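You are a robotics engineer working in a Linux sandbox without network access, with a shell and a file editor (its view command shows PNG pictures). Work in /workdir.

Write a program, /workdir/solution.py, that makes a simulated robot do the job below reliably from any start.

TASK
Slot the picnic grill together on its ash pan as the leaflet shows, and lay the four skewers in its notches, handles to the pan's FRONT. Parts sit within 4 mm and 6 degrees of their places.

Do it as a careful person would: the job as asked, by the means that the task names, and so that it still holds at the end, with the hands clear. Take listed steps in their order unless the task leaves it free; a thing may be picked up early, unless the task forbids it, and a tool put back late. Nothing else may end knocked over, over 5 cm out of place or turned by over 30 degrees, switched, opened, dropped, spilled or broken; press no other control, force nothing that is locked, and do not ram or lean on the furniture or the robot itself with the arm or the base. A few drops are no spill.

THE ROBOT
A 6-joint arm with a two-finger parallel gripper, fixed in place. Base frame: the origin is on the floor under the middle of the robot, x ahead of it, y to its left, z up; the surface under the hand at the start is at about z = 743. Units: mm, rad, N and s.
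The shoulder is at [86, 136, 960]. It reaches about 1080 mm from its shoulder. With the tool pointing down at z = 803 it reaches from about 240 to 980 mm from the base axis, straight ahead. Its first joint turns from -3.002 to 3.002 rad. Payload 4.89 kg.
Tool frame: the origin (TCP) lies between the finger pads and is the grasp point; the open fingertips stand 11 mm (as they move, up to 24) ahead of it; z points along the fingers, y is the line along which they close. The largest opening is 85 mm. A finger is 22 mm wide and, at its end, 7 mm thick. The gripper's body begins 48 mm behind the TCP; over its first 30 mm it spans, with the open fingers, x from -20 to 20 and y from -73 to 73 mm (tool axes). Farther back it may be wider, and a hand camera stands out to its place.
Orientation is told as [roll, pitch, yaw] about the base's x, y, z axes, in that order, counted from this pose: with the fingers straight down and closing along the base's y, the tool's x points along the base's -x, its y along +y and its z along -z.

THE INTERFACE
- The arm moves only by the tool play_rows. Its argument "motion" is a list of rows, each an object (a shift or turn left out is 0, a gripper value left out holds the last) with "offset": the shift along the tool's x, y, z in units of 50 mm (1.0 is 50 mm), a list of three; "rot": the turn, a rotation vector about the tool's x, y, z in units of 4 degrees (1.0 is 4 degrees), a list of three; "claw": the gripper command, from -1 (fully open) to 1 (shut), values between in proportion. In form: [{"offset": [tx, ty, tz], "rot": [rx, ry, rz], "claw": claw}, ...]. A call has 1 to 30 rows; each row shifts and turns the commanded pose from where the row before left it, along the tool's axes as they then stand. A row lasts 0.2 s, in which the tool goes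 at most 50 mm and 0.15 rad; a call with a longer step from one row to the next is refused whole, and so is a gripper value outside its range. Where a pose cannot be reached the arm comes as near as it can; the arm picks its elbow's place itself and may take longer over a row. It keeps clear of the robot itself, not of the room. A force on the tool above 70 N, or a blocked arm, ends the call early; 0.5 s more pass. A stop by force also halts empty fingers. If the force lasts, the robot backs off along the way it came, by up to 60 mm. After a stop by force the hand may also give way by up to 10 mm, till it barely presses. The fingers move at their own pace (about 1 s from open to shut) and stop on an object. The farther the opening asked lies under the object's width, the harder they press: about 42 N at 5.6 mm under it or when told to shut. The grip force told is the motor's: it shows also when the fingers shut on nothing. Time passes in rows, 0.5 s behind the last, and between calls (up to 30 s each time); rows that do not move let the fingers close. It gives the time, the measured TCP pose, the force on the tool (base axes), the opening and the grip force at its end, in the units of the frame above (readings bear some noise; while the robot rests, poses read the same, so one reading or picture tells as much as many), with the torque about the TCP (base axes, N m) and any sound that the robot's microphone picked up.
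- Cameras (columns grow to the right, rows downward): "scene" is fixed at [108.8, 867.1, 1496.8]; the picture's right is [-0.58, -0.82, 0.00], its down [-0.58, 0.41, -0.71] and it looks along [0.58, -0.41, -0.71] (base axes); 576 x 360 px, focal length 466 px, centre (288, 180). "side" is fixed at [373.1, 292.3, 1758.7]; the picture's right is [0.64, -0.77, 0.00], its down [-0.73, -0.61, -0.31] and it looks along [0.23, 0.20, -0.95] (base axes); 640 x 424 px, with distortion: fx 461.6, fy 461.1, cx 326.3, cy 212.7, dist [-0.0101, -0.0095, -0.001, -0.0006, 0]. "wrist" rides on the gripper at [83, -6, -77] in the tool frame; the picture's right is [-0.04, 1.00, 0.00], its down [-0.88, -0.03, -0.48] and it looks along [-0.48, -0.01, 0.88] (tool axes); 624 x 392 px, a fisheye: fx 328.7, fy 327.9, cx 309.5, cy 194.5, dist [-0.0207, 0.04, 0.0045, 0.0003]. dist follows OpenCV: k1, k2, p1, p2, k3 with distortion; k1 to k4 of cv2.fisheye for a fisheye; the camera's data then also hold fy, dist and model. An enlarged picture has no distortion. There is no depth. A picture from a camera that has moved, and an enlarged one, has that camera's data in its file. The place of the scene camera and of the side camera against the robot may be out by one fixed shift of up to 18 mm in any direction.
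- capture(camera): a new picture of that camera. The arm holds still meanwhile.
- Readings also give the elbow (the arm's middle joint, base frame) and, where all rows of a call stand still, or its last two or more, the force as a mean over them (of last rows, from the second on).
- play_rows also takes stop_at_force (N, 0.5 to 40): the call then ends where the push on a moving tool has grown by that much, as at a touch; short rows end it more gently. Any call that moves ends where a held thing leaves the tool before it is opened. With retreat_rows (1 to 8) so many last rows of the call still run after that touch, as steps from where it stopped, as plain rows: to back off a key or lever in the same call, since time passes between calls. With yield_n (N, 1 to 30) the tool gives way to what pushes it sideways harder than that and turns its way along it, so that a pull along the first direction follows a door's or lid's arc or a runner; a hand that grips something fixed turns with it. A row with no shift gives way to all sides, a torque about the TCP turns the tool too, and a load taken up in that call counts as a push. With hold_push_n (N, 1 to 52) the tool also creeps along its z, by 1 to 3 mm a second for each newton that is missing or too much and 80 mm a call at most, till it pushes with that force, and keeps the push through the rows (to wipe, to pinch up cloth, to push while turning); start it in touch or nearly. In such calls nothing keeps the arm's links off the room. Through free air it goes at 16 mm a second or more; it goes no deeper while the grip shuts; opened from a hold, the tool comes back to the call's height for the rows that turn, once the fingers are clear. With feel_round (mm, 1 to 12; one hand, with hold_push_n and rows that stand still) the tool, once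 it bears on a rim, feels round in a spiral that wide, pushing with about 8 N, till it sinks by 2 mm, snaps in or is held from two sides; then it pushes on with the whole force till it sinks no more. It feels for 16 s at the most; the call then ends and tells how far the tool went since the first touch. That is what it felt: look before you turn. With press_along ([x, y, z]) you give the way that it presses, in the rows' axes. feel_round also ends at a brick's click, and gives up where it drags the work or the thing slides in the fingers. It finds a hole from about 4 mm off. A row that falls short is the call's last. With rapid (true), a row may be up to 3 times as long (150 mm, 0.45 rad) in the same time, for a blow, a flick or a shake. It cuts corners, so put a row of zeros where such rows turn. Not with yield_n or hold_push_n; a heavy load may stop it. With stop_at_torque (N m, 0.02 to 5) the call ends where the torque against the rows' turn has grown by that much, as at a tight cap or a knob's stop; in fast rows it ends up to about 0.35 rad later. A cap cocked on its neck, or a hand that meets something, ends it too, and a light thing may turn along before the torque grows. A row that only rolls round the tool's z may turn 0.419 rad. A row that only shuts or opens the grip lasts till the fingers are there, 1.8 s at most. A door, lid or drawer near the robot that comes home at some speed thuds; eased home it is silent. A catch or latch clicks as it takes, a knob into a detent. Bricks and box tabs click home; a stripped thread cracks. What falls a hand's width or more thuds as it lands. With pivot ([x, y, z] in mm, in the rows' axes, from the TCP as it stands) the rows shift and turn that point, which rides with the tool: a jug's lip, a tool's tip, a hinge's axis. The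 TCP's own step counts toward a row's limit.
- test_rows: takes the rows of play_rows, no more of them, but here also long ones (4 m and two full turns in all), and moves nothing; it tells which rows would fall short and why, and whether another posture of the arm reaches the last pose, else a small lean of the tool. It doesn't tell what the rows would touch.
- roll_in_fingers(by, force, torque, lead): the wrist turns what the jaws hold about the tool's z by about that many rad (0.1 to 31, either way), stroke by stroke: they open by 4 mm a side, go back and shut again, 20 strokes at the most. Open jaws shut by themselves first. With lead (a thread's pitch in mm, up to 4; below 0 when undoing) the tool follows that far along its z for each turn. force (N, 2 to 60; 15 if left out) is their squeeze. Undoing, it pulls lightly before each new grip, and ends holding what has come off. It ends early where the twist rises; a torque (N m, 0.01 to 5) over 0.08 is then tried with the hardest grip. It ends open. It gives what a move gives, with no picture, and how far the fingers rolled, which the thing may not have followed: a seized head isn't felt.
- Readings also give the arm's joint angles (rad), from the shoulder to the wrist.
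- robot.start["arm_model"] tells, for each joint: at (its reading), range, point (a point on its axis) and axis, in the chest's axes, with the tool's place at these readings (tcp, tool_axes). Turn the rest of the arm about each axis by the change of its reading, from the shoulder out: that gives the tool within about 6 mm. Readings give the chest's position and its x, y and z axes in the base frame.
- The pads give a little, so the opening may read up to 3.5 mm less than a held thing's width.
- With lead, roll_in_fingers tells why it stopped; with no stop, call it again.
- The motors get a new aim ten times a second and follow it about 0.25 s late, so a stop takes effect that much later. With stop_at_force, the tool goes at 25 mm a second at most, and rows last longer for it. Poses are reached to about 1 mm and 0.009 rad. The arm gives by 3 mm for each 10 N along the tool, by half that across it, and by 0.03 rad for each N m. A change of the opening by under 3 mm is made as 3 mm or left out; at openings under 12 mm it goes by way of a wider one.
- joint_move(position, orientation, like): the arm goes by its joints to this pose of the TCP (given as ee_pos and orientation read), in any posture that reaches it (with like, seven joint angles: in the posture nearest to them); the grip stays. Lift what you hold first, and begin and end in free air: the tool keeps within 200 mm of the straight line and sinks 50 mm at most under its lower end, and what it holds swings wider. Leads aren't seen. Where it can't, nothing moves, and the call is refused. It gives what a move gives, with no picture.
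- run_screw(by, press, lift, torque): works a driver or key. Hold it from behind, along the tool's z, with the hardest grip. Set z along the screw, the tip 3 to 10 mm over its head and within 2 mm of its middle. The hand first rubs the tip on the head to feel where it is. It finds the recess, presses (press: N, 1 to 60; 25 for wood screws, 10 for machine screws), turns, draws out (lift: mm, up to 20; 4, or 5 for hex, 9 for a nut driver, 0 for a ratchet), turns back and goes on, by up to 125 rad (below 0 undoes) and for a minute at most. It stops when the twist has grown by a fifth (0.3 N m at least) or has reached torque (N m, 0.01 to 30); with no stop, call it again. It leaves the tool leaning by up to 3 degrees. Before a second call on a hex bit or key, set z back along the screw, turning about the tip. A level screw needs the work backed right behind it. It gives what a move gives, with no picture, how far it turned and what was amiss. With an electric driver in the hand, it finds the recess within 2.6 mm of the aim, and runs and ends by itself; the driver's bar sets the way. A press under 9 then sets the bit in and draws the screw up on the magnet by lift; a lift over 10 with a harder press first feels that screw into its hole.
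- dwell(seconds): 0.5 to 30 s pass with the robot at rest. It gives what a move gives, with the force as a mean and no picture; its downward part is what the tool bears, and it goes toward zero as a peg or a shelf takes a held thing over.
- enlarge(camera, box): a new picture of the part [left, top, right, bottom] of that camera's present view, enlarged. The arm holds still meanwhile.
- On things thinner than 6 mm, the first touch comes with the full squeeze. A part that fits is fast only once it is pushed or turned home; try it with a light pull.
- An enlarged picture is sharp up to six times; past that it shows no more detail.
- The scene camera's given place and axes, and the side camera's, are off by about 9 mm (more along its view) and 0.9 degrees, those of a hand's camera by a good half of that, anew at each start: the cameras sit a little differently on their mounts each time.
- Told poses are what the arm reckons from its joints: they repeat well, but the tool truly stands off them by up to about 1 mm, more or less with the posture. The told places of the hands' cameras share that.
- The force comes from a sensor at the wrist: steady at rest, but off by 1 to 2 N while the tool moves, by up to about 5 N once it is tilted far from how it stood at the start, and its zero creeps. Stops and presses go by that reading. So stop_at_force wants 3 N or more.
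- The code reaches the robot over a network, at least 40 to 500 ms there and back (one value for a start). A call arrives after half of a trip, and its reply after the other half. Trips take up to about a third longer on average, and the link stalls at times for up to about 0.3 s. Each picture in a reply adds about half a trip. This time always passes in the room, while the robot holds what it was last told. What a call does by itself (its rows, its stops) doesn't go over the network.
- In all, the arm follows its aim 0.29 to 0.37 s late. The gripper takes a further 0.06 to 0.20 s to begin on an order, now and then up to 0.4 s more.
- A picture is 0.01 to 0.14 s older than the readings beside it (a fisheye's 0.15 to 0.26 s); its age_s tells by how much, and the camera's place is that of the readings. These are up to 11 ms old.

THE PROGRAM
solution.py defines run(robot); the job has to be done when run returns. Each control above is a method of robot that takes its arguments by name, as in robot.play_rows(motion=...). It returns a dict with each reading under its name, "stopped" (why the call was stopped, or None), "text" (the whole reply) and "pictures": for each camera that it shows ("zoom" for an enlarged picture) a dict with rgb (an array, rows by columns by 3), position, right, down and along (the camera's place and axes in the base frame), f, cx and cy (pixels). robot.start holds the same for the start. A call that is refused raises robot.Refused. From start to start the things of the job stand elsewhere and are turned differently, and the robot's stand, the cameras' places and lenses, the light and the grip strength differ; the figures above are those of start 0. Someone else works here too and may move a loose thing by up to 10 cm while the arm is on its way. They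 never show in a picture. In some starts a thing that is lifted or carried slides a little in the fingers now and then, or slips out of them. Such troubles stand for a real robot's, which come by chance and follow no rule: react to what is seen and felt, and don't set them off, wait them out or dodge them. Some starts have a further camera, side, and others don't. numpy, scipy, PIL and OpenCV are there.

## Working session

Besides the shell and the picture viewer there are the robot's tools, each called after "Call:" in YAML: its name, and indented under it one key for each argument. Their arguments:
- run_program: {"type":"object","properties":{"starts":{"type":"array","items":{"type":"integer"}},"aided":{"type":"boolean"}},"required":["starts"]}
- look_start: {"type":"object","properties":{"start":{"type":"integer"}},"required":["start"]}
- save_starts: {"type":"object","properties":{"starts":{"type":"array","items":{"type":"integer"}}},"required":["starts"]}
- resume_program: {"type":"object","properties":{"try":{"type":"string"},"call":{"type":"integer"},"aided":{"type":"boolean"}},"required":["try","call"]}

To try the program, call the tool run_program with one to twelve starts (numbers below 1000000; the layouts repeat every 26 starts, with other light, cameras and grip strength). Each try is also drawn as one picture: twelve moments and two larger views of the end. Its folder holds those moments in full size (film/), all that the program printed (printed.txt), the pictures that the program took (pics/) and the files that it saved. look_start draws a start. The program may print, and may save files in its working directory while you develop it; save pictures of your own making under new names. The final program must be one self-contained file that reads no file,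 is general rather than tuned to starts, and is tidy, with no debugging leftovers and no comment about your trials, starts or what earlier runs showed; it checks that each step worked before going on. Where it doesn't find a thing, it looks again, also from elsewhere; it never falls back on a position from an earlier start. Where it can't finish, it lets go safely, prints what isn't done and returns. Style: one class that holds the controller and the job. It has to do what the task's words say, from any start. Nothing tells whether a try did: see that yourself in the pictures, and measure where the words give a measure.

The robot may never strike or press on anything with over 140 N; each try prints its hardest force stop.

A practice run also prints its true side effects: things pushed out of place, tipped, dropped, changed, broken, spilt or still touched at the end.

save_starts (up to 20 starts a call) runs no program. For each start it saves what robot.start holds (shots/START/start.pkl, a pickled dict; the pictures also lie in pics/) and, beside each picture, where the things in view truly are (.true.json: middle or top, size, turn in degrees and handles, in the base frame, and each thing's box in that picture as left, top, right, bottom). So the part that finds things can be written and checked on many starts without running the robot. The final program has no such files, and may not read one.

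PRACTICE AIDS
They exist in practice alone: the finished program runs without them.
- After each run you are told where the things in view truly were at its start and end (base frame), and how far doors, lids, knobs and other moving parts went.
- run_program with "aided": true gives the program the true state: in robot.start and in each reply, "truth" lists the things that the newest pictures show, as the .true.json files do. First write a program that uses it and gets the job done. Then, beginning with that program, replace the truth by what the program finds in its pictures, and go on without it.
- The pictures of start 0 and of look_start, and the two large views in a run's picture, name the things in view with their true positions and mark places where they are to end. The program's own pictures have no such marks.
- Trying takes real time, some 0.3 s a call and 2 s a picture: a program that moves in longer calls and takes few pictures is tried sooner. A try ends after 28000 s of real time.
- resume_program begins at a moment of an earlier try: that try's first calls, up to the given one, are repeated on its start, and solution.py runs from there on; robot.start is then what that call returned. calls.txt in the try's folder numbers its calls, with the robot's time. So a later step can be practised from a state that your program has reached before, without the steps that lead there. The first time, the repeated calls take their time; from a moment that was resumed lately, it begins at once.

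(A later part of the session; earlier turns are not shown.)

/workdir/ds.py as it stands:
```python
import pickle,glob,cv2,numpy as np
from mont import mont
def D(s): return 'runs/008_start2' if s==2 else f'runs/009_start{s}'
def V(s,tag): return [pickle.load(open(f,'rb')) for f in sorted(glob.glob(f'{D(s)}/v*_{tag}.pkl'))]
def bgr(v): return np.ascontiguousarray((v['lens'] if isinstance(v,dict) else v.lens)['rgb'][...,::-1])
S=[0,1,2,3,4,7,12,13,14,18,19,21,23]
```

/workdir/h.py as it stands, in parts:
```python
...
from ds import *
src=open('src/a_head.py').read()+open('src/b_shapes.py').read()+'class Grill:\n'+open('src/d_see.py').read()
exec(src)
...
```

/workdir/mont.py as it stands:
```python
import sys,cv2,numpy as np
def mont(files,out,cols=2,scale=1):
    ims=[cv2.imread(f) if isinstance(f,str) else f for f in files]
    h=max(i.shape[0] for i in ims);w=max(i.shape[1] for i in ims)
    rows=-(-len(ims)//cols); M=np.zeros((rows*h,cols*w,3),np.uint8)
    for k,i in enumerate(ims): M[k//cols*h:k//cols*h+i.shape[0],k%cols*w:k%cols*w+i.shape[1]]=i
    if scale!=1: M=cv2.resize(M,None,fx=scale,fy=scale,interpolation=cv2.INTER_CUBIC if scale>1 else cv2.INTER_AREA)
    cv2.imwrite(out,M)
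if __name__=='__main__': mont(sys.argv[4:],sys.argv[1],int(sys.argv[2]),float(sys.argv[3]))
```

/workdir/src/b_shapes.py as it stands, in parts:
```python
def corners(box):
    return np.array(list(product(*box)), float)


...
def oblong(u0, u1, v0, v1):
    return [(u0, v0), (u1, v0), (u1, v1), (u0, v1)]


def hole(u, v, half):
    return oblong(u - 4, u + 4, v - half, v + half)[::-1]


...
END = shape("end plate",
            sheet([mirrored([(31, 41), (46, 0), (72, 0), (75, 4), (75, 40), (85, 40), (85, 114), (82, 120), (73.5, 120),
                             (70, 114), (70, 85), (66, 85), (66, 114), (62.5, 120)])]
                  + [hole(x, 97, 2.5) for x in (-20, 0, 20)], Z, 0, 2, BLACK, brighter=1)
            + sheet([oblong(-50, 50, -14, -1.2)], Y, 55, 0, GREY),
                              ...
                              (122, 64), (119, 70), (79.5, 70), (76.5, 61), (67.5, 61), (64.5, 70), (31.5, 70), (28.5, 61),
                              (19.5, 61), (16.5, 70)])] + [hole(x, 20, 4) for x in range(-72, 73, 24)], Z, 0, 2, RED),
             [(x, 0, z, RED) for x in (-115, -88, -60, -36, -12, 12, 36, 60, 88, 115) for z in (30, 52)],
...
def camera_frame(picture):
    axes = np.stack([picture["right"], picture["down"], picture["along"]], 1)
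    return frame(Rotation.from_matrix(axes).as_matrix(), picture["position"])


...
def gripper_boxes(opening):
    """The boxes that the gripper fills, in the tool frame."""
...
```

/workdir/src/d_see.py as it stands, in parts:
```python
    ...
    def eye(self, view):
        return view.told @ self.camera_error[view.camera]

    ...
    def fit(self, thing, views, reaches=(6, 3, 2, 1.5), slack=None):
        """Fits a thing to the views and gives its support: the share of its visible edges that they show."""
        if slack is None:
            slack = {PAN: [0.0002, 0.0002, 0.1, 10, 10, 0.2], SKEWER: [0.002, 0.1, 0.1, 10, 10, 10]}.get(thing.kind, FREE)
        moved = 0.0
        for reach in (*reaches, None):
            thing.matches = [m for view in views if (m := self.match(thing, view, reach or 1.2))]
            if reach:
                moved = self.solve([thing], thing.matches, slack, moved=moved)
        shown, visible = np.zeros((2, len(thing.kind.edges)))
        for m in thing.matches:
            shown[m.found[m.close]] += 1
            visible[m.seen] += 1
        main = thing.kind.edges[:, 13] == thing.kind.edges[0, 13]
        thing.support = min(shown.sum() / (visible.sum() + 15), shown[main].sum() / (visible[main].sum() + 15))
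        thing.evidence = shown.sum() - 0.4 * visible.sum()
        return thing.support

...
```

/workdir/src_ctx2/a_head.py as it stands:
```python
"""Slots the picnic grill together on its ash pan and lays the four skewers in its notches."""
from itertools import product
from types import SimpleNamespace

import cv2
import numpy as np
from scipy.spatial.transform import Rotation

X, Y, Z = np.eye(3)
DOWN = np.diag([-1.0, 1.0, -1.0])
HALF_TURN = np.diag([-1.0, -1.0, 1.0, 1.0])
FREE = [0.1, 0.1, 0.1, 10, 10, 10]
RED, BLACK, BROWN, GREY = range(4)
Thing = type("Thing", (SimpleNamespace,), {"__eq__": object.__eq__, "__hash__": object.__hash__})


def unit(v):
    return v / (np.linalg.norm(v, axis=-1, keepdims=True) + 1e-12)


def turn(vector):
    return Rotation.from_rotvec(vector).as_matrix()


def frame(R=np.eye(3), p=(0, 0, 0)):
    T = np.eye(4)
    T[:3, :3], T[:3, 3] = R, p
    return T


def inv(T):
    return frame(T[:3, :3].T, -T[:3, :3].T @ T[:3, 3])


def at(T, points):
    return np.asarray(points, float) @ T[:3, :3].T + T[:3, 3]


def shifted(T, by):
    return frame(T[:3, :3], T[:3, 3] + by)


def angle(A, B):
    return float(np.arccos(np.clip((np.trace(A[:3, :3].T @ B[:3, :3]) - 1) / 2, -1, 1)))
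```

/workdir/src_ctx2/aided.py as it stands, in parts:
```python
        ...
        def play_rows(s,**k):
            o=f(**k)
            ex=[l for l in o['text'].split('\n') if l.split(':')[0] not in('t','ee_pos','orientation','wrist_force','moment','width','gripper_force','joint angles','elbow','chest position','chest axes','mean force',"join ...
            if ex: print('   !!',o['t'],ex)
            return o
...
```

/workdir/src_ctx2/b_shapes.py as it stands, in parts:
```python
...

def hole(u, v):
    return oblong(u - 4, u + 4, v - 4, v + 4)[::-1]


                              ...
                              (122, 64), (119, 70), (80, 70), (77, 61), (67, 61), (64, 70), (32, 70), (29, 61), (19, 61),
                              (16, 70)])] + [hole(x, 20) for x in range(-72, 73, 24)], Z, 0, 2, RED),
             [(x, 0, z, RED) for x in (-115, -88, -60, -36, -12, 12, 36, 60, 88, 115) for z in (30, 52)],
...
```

```bash
cd /workdir && python3 - <<'E'
p='src/b_shapes.py'; a=open(p).read()
a=a.replace('''def hole(u, v, half):
    return oblong(u - 4, u + 4, v - half, v + half)[::-1]''','''def hole(u, v):
    return oblong(u - 4, u + 4, v - 4, v + 4)[::-1]''').replace('hole(x, 97, 2.5)','hole(x, 98.5)').replace('hole(x, 20, 4)','hole(x, 20)').replace('(75, 40), (85, 40)','(75, 41), (85, 41)')
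open(p,'w').write(a)
p='src/d_see.py'; a=open(p).read()
a=a.replace('''        main = thing.kind.edges[:, 13] == thing.kind.edges[0, 13]
        thing.support = min(shown.sum() / (visible.sum() + 15), shown[main].sum() / (visible[main].sum() + 15))
''','''        parts = [thing.kind.edges[:, 13] == colour for colour in range(4)]
        thing.support = min(shown[part].sum() / (visible[part].sum() + 15) for part in parts if part.mean() > 0.3)
''')
open(p,'w').write(a)
E
cat > src/c_arm.py <<'E'


class Grill:
    """The controller of the arm and the job itself."""

    def __init__(self, robot):
        self.robot = robot
        self.read(robot.start)
        self.aim = self.home = self.tool
        self.opening = 85
        self.lenses = robot.start["pictures"]
        self.mount = inv(self.tool) @ camera_frame(self.lenses["wrist"])
        self.camera_error = {camera: np.eye(4) for camera in self.lenses}
        self.tint, self.watchers = {}, []
        self.chance = np.random.default_rng(0)
        self.scale, self.table, self.right_end = 1.0, 743.0, -np.inf
        self.things, self.seated = [], {}
        self.pan = self.held = self.grip = None
        model = robot.start["arm_model"]
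        points, axes = np.array(model["point"]), np.array(model["axis"])
        self.shoulder = points[0] + robot.start["chest position"]
        self.hand_length = np.linalg.norm(model["tcp"] - points[6]) + abs((points[6] - points[5]) @ axes[6])
        self.wrist_length = abs((points[6] - points[5]) @ axes[5])
        self.arm_offset = (points[6] - points[0]) @ axes[1]
        self.arm_length = sum(np.linalg.norm(np.cross(points[b] - points[a], axes[1])) for a, b in ((1, 3), (3, 4)))
        self.roll_range = model["range"][6][1]

    # ------------------------------------------------------------------ the arm

    def read(self, reply):
        self.tool = frame(Rotation.from_euler("xyz", reply["orientation"]).as_matrix() @ DOWN, reply["ee_pos"])
        self.width, self.elbow = reply["width"], np.array(reply["elbow"])
        self.force = np.array(reply.get("mean force", reply["wrist_force"]))
        return reply

    def wrist(self, p, z):
        """For a TCP and a finger direction: the reach left over, and the tool's x at zero roll."""
        w = p - self.hand_length * z - self.shoulder
        swing = np.arctan2(w[1], w[0]) - np.arcsin(min(1.0, self.arm_offset / np.hypot(w[0], w[1])))
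        across = np.array([-np.sin(swing), np.cos(swing), 0.0])
        out = unit(np.array([-z[2] * across[1], z[2] * across[0], z[0] * across[1] - z[1] * across[0]]))
        stretch = np.linalg.norm(w - self.wrist_length * out - self.arm_offset * across)
        return min(self.arm_length - stretch, np.hypot(w[0], w[1]) - 260, w[1] - self.right_end + 100), -out

    def posture(self, T):
        """The reach left over at this tool pose, and the angle of the last joint."""
        spare, x = self.wrist(T[:3, 3], T[:3, 2])
        return spare, np.arctan2(-x @ T[:3, 1], x @ T[:3, 0])

    def spare(self, *poses):
        """The least reach left over at these tool poses; below zero where one can't be reached."""
        return min(left if abs(roll) < self.roll_range - 0.08 else -99 for left, roll in map(self.posture, poses))

    def outline(self):
        """The outermost points of the hand and of what it holds, in the tool frame."""
        hand = np.vstack([corners(box) for box in gripper_boxes(self.opening)])
        return np.vstack([hand, at(inv(self.grip), self.scale * self.held.kind.corners)]) if self.held else hand

    def play(self, poses, **options):
        """Sends the tool through these poses. Tells whether it got through unstopped."""
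        for first in range(0, len(poses), 30):
            part, start = poses[first:first + 30], self.aim
            steps = [inv(before) @ pose for before, pose in zip([start] + part, part)]
            rows = [{"offset": (step[:3, 3] / 50).tolist(), "rot": (np.degrees(twist(step)) / 4).tolist(),
                     "claw": 1 - 2 * self.opening / 85} for step in steps]
            reply = self.read(self.robot.play_rows(motion=rows, **options))
            self.aim = part[-1]
            if self.held:
                self.held.pose = self.tool @ inv(self.grip)
                if self.width < 0.8 or "left the tool" in reply["text"]:
                    self.held = None
            if "row's line" in reply["text"]:
                way = unit((part[-1] - start)[:3, 3])
                self.aim = shifted(part[-1], way * (way @ (self.tool - part[-1])[:3, 3]))
                return False
            if reply["stopped"] or "short" in reply["text"]:
                self.aim = self.tool
                return False
        return True

    def line(self, goal, step=25.0, **options):
        """Moves straight to a nearby pose."""
        start = self.aim
        way, swing = (goal - start)[:3, 3], twist(inv(start) @ goal)
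        n = int(max(np.linalg.norm(way) / step, np.linalg.norm(swing) / 0.1)) + 1
        poses = [frame(start[:3, :3] @ turn(swing * i / n), start[:3, 3] + way * i / n) for i in range(1, n + 1)]
        return self.play(poses + poses[-1:], **options)

    def feel(self, goal, force=8):
        """Moves slowly to a pose, stopping at a touch."""
        return self.line(goal, step=5, stop_at_force=force)

    def between(self, start, goal, share, point):
        """A pose in reach, at or near the point, turned part way from the start to the goal as the last joint allows."""
        z = unit((1 - share) * start[:3, 2] + share * goal[:3, 2])
        for _ in range(4):
            spare, x = self.wrist(point, z)
            outward = (point - self.hand_length * z - self.shoulder) * FLAT
            if spare >= 2 or np.linalg.norm(outward) < 400:
                break
            point = point - unit(outward) * (2.1 - spare)
        x = turn(z * ((1 - share) * self.posture(start)[1] + share * self.posture(goal)[1])) @ x
        return frame(np.stack([x, np.cross(z, x), z], 1), point)

    def travel(self, goal):
        """Moves up, across above all the things, and feelingly down to the goal."""
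        start = self.aim = self.tool
        a, b, outline = start[:3, 3], goal[:3, 3], self.outline()
        lowest = min((outline @ self.between(start, goal, t, a + t * (b - a))[2, :3]).min() for t in np.linspace(0, 1, 9))
        up, over = (np.r_[p[:2], max(p[2], self.table + HEADROOM - lowest)] for p in (a, b))
        swing = abs(self.posture(goal)[1] - self.posture(start)[1]) + angle(start, goal)
        for p, q, u, v in ((a, up, 0, 0), (up, over, 0, 1), (over, b, 1, 1)):
            n = int(max(np.linalg.norm(q - p) / 5, (v - u) * swing / 0.02, v - u))
            path = [self.between(start, goal, u + t * (v - u), p + t * (q - p)) for t in np.linspace(0, 1, n + 1)[1:]]
            if u == v:
                if not self.play(path, stop_at_force=10 if u else 30):
                    return False
                continue
            poses = [self.aim]
            for pose, following in zip(path, path[1:]):
                if np.linalg.norm((following - poses[-1])[:3, 3]) > 45 or angle(following, poses[-1]) > 0.14:
                    poses.append(pose)
            if not self.play(poses[1:] + path[-1:] * 4):
                return False
        return True

    def fingers(self, opening):
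        if opening != self.opening:
            self.opening = opening
            self.play([self.aim])

    def weigh(self):
        self.read(self.robot.dwell(seconds=0.5))
        return -self.force[2]
E
python3 - <<'E'
p='/workdir/src/a_head.py'; a=open(p).read()
a=a.replace('''DOWN =''','''FLAT = X + Y
HEADROOM = 160.0
DOWN =''').replace('''def frame(''','''def twist(T):
    return Rotation.from_matrix(T[:3, :3]).as_rotvec()


def frame(''')
open(p,'w').write(a+'\n')
E
grep -h -A14 SHORT runs/01*/printed.txt runs/009*/printed.txt | grep -i short | cut -c1-300; grep -n -m3 "row's line" -r runs/003_start0 runs/005_start2 runs/006_start2 --include=*.txt | cut -c1-400; python3 t5.py 2 19 23 | cut -c1-300
```

```text
SHORT t: 30.5
SHORT t: 29.6
SHORT t: 14.9
SHORT t: 148.6
runs/005_start2/printed.txt:48:go [519. 672. 862.] -> [519.6 672.6 897.2] ang [ 0.17  0.29 -0.1 ] F [0.0, 0.7, 1.4] w 0.0 stopped in row 3: the force on the tool changed by as much as was asked; the commanded pose now lies on the row's line, as far along as the tool got t 116.0 []
runs/006_start2/printed.txt:24:go [541.3 450.  851.8] -> [541.8 450.3 889.6] ang [-0.11  0.11 -0.21] F [0.6, 0.3, -2.6] w 2.0 stopped in row 4: the force on the tool changed by as much as was asked; the commanded pose now lies on the row's line, as far along as the tool got t 23.9 []
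2 as[0.3 -0.4 -0.6 y0.4 t0/0 s0.80] sk[-1.2 -0.9 -0.1 y-0.2 t0/0 s0.75] sk[-0.5 -0.7 -0.5 y-0.2 t0/0 s0.78] sk[4.4 1.3 -25.8 y0.1 t3/0 s0.30] sk[-2.0 -6.2 17.5 y-3.1 t9/0 s0.30] 15
19 as[-0.9 -1.2 -0.8 y-0.3 t0/0 s0.74] sk[-1.0 0.5 -0.2 y0.4 t0/0 s0.71] sk[-3.9 0.2 0.3 y0.3 t0/0 s0.67] sk[-3.6 21.0 -11.8 y5.4 t3/0 s0.53] sk[0.6 -1.3 12.7 y-1.0 t12/0 s0.30] 14
23 as[-0.1 1.3 -1.0 y-0.4 t0/0 s0.81] sk[1.5 0.8 -0.0 y-0.3 t0/0 s0.84] sk[1.0 0.9 1.6 y0.1 t1/0 s0.47] sk[3.6 1.1 4.2 y0.3 t4/0 s0.39] sk[1.2 -0.1 -0.0 y0.7 t1/0 s0.64] 14
ash (52.0, -105.0, 0.0) -2.0 27; sid (103.5, 0.0, 0.0) -0.7 92; sid (108.5, 0.0, 3.0) -0.5 14; ske (-0.0, -0.1, 0.0) -0.5 385; ske (-0.0, -4.0, 0.0) -0.6 636; 
```

```bash
cd /workdir && python3 - <<'E'
from ds import *
ims=[bgr(V(s,'front')[0]) for s in (1,13,19)]+[bgr(V(2,t)[0]) for t in ('grate_zoom','skewer_zoom','skewer_post')]
mont(ims,'pics/a.png',3,0.75)
E
```

```text
(no output)
```

View /workdir/pics/a.png

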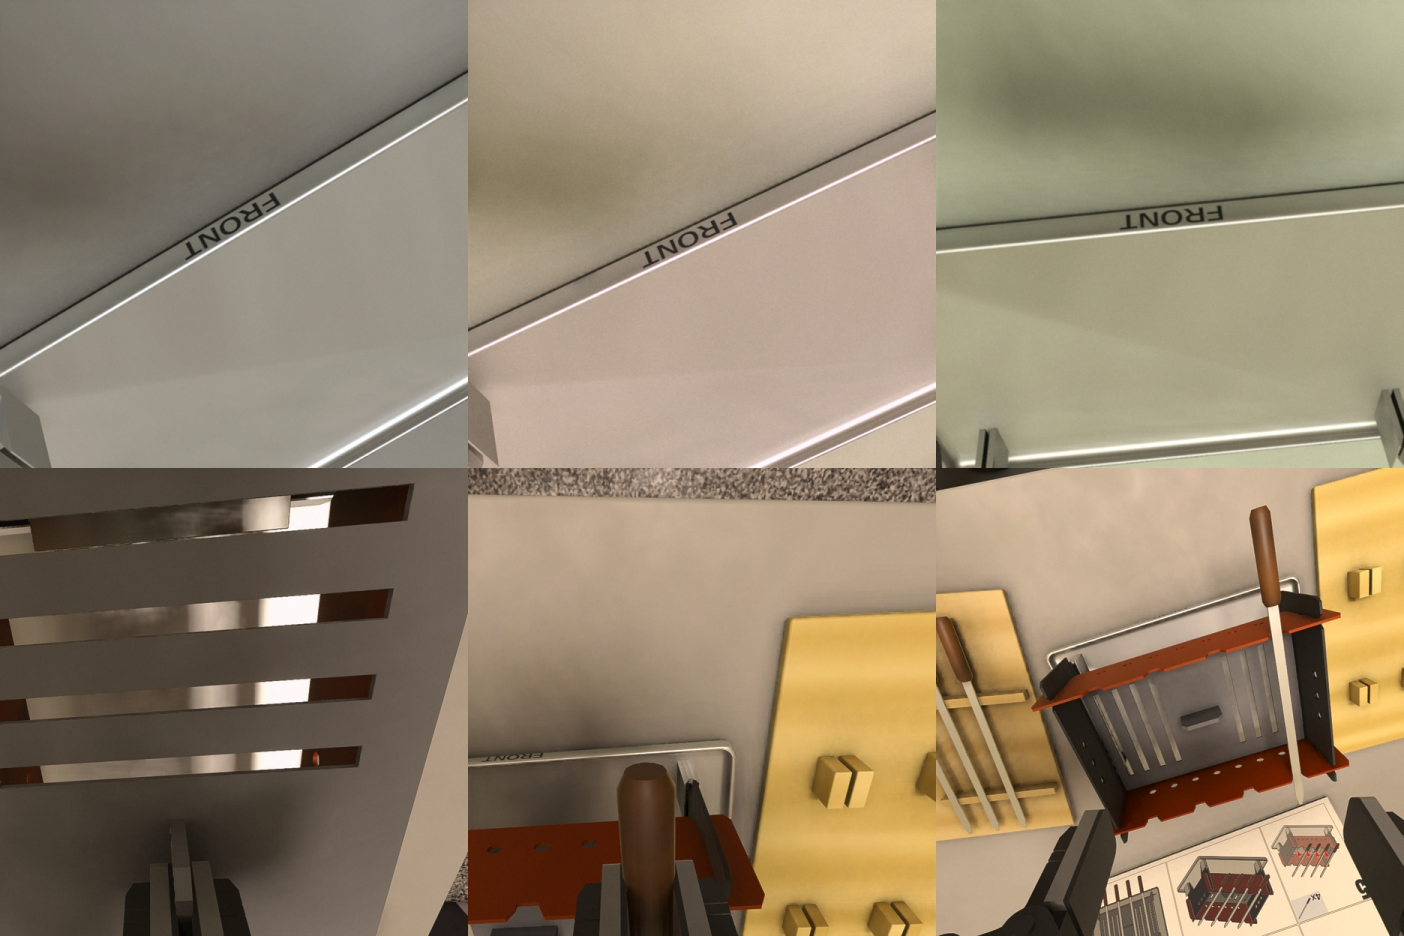

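```bash
cd /workdir && sed -n '/def job/,/^HAND/p' runs/012_start22/solution.py | head -40; cut -c1-210 runs/012_start22/printed.txt | head -40
```

```text
    def job(self):
        self.note(self.robot.start)
        p=[t for t in self.truth if 'ash pan' in t['name']][0]; s=self.scale=p['size'][0]/270; self.table=p['foot_top_z'][0]
        g,tilt=self.true('grate')[0]
        if g[0,0]<0: g=g@frame(turn(Z*np.pi))
        G=frame(DOWN,[0,0,2*s+28]); P=g@G
        self.travel(shifted(P,Z*50),self.table+200,opening=24); self.line(P,stop_at_force=8); self.fingers(0); self.st('grip')
        z=lambda: self.shoot(at(self.tool,[[30,50,30],[90,85,20]]))
        self.tag='z'; z()
        self.line(shifted(self.aim,-Z*21),step=1); print(self.force)
        self.line(shifted(self.aim,-g[:3,1]*7),step=1); print(self.force); z()
        for i in range(4):
            self.read(self.robot.dwell(seconds=30)); print(self.force,self.tool[:3,3])
        z(); self.line(shifted(self.aim,g[:3,1]*3),step=1); self.line(shifted(self.aim,Z*21),step=2); z()
HAND=np.array([(x,y,z) for x in(-20,20) for y,z in((-50,24),(50,24),(-73,-48),(73,-48))]+[(110,y,-65) for y in(-30,30)])
grip [-0.53  1.32  0.69] [-0.39, 0.17, -0.05] 4.0 [([563.0, -46.0, 771.0], -4.0, 1), ([568.0, 19.0, 758.0], -94.0, 0)]
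SHORT t: 14.9
ee_pos: [563.7, -46.4, 781.9]
orientation: [-0.01, -0.003, -0.071]
wrist_force: [-7.1, 3.4, 45.7]
moment: [-0.2, 0.4, -0.07]
width: 4.0
gripper_force: 25.7
joint angles: [-0.356, 0.414, 0.0, 2.142, 2.56, 1.58, -0.284]
elbow: [223.0, -53.2, 1349.1]
joints allow a turn about the tool's z of: [3.316, -2.618]
chest position: [-1.0, 0.2, 960.0]
chest axes: [[1.0, 0.0, 0.001], [0.0, 1.0, -0.0002], [-0.001, 0.0002, 1.0]] [ -0.7          0.4        -17.23703704]
[-7.1  3.4 45.7]
[-7.  22.1 50.7]
[-4.1  15.41 46.09] [565.  -51.1 781.8]
[-2.26  8.08 44.99] [565.5 -52.6 782. ]
[-1.21  4.46 44.39] [565.8 -53.6 781.9]
[-0.75  2.54 44.15] [566.  -54.  781.9]
SHORT t: 148.6
ee_pos: [562.6, -50.9, 782.2]
orientation: [-0.012, -0.002, -0.07]
wrist_force: [0.0, -1.1, -0.3]
moment: [-0.49, -0.2, 0.0]
width: 4.0
gripper_force: 26.2
joint angles: [-0.363, 0.408, 0.0, 2.145, 2.559, 1.581, -0.293]
elbow: [219.9, -54.0, 1349.8]
joints allow a turn about the tool's z of: [3.316, -2.618]
chest position: [-0.1, -0.1, 960.2]
chest axes: [[1.0, 0.0, -0.0001], [0.0, 1.0, 0.0], [0.0001, 0.0, 1.0]] [ 0.82097411  0.5097438  20.7       ]
```

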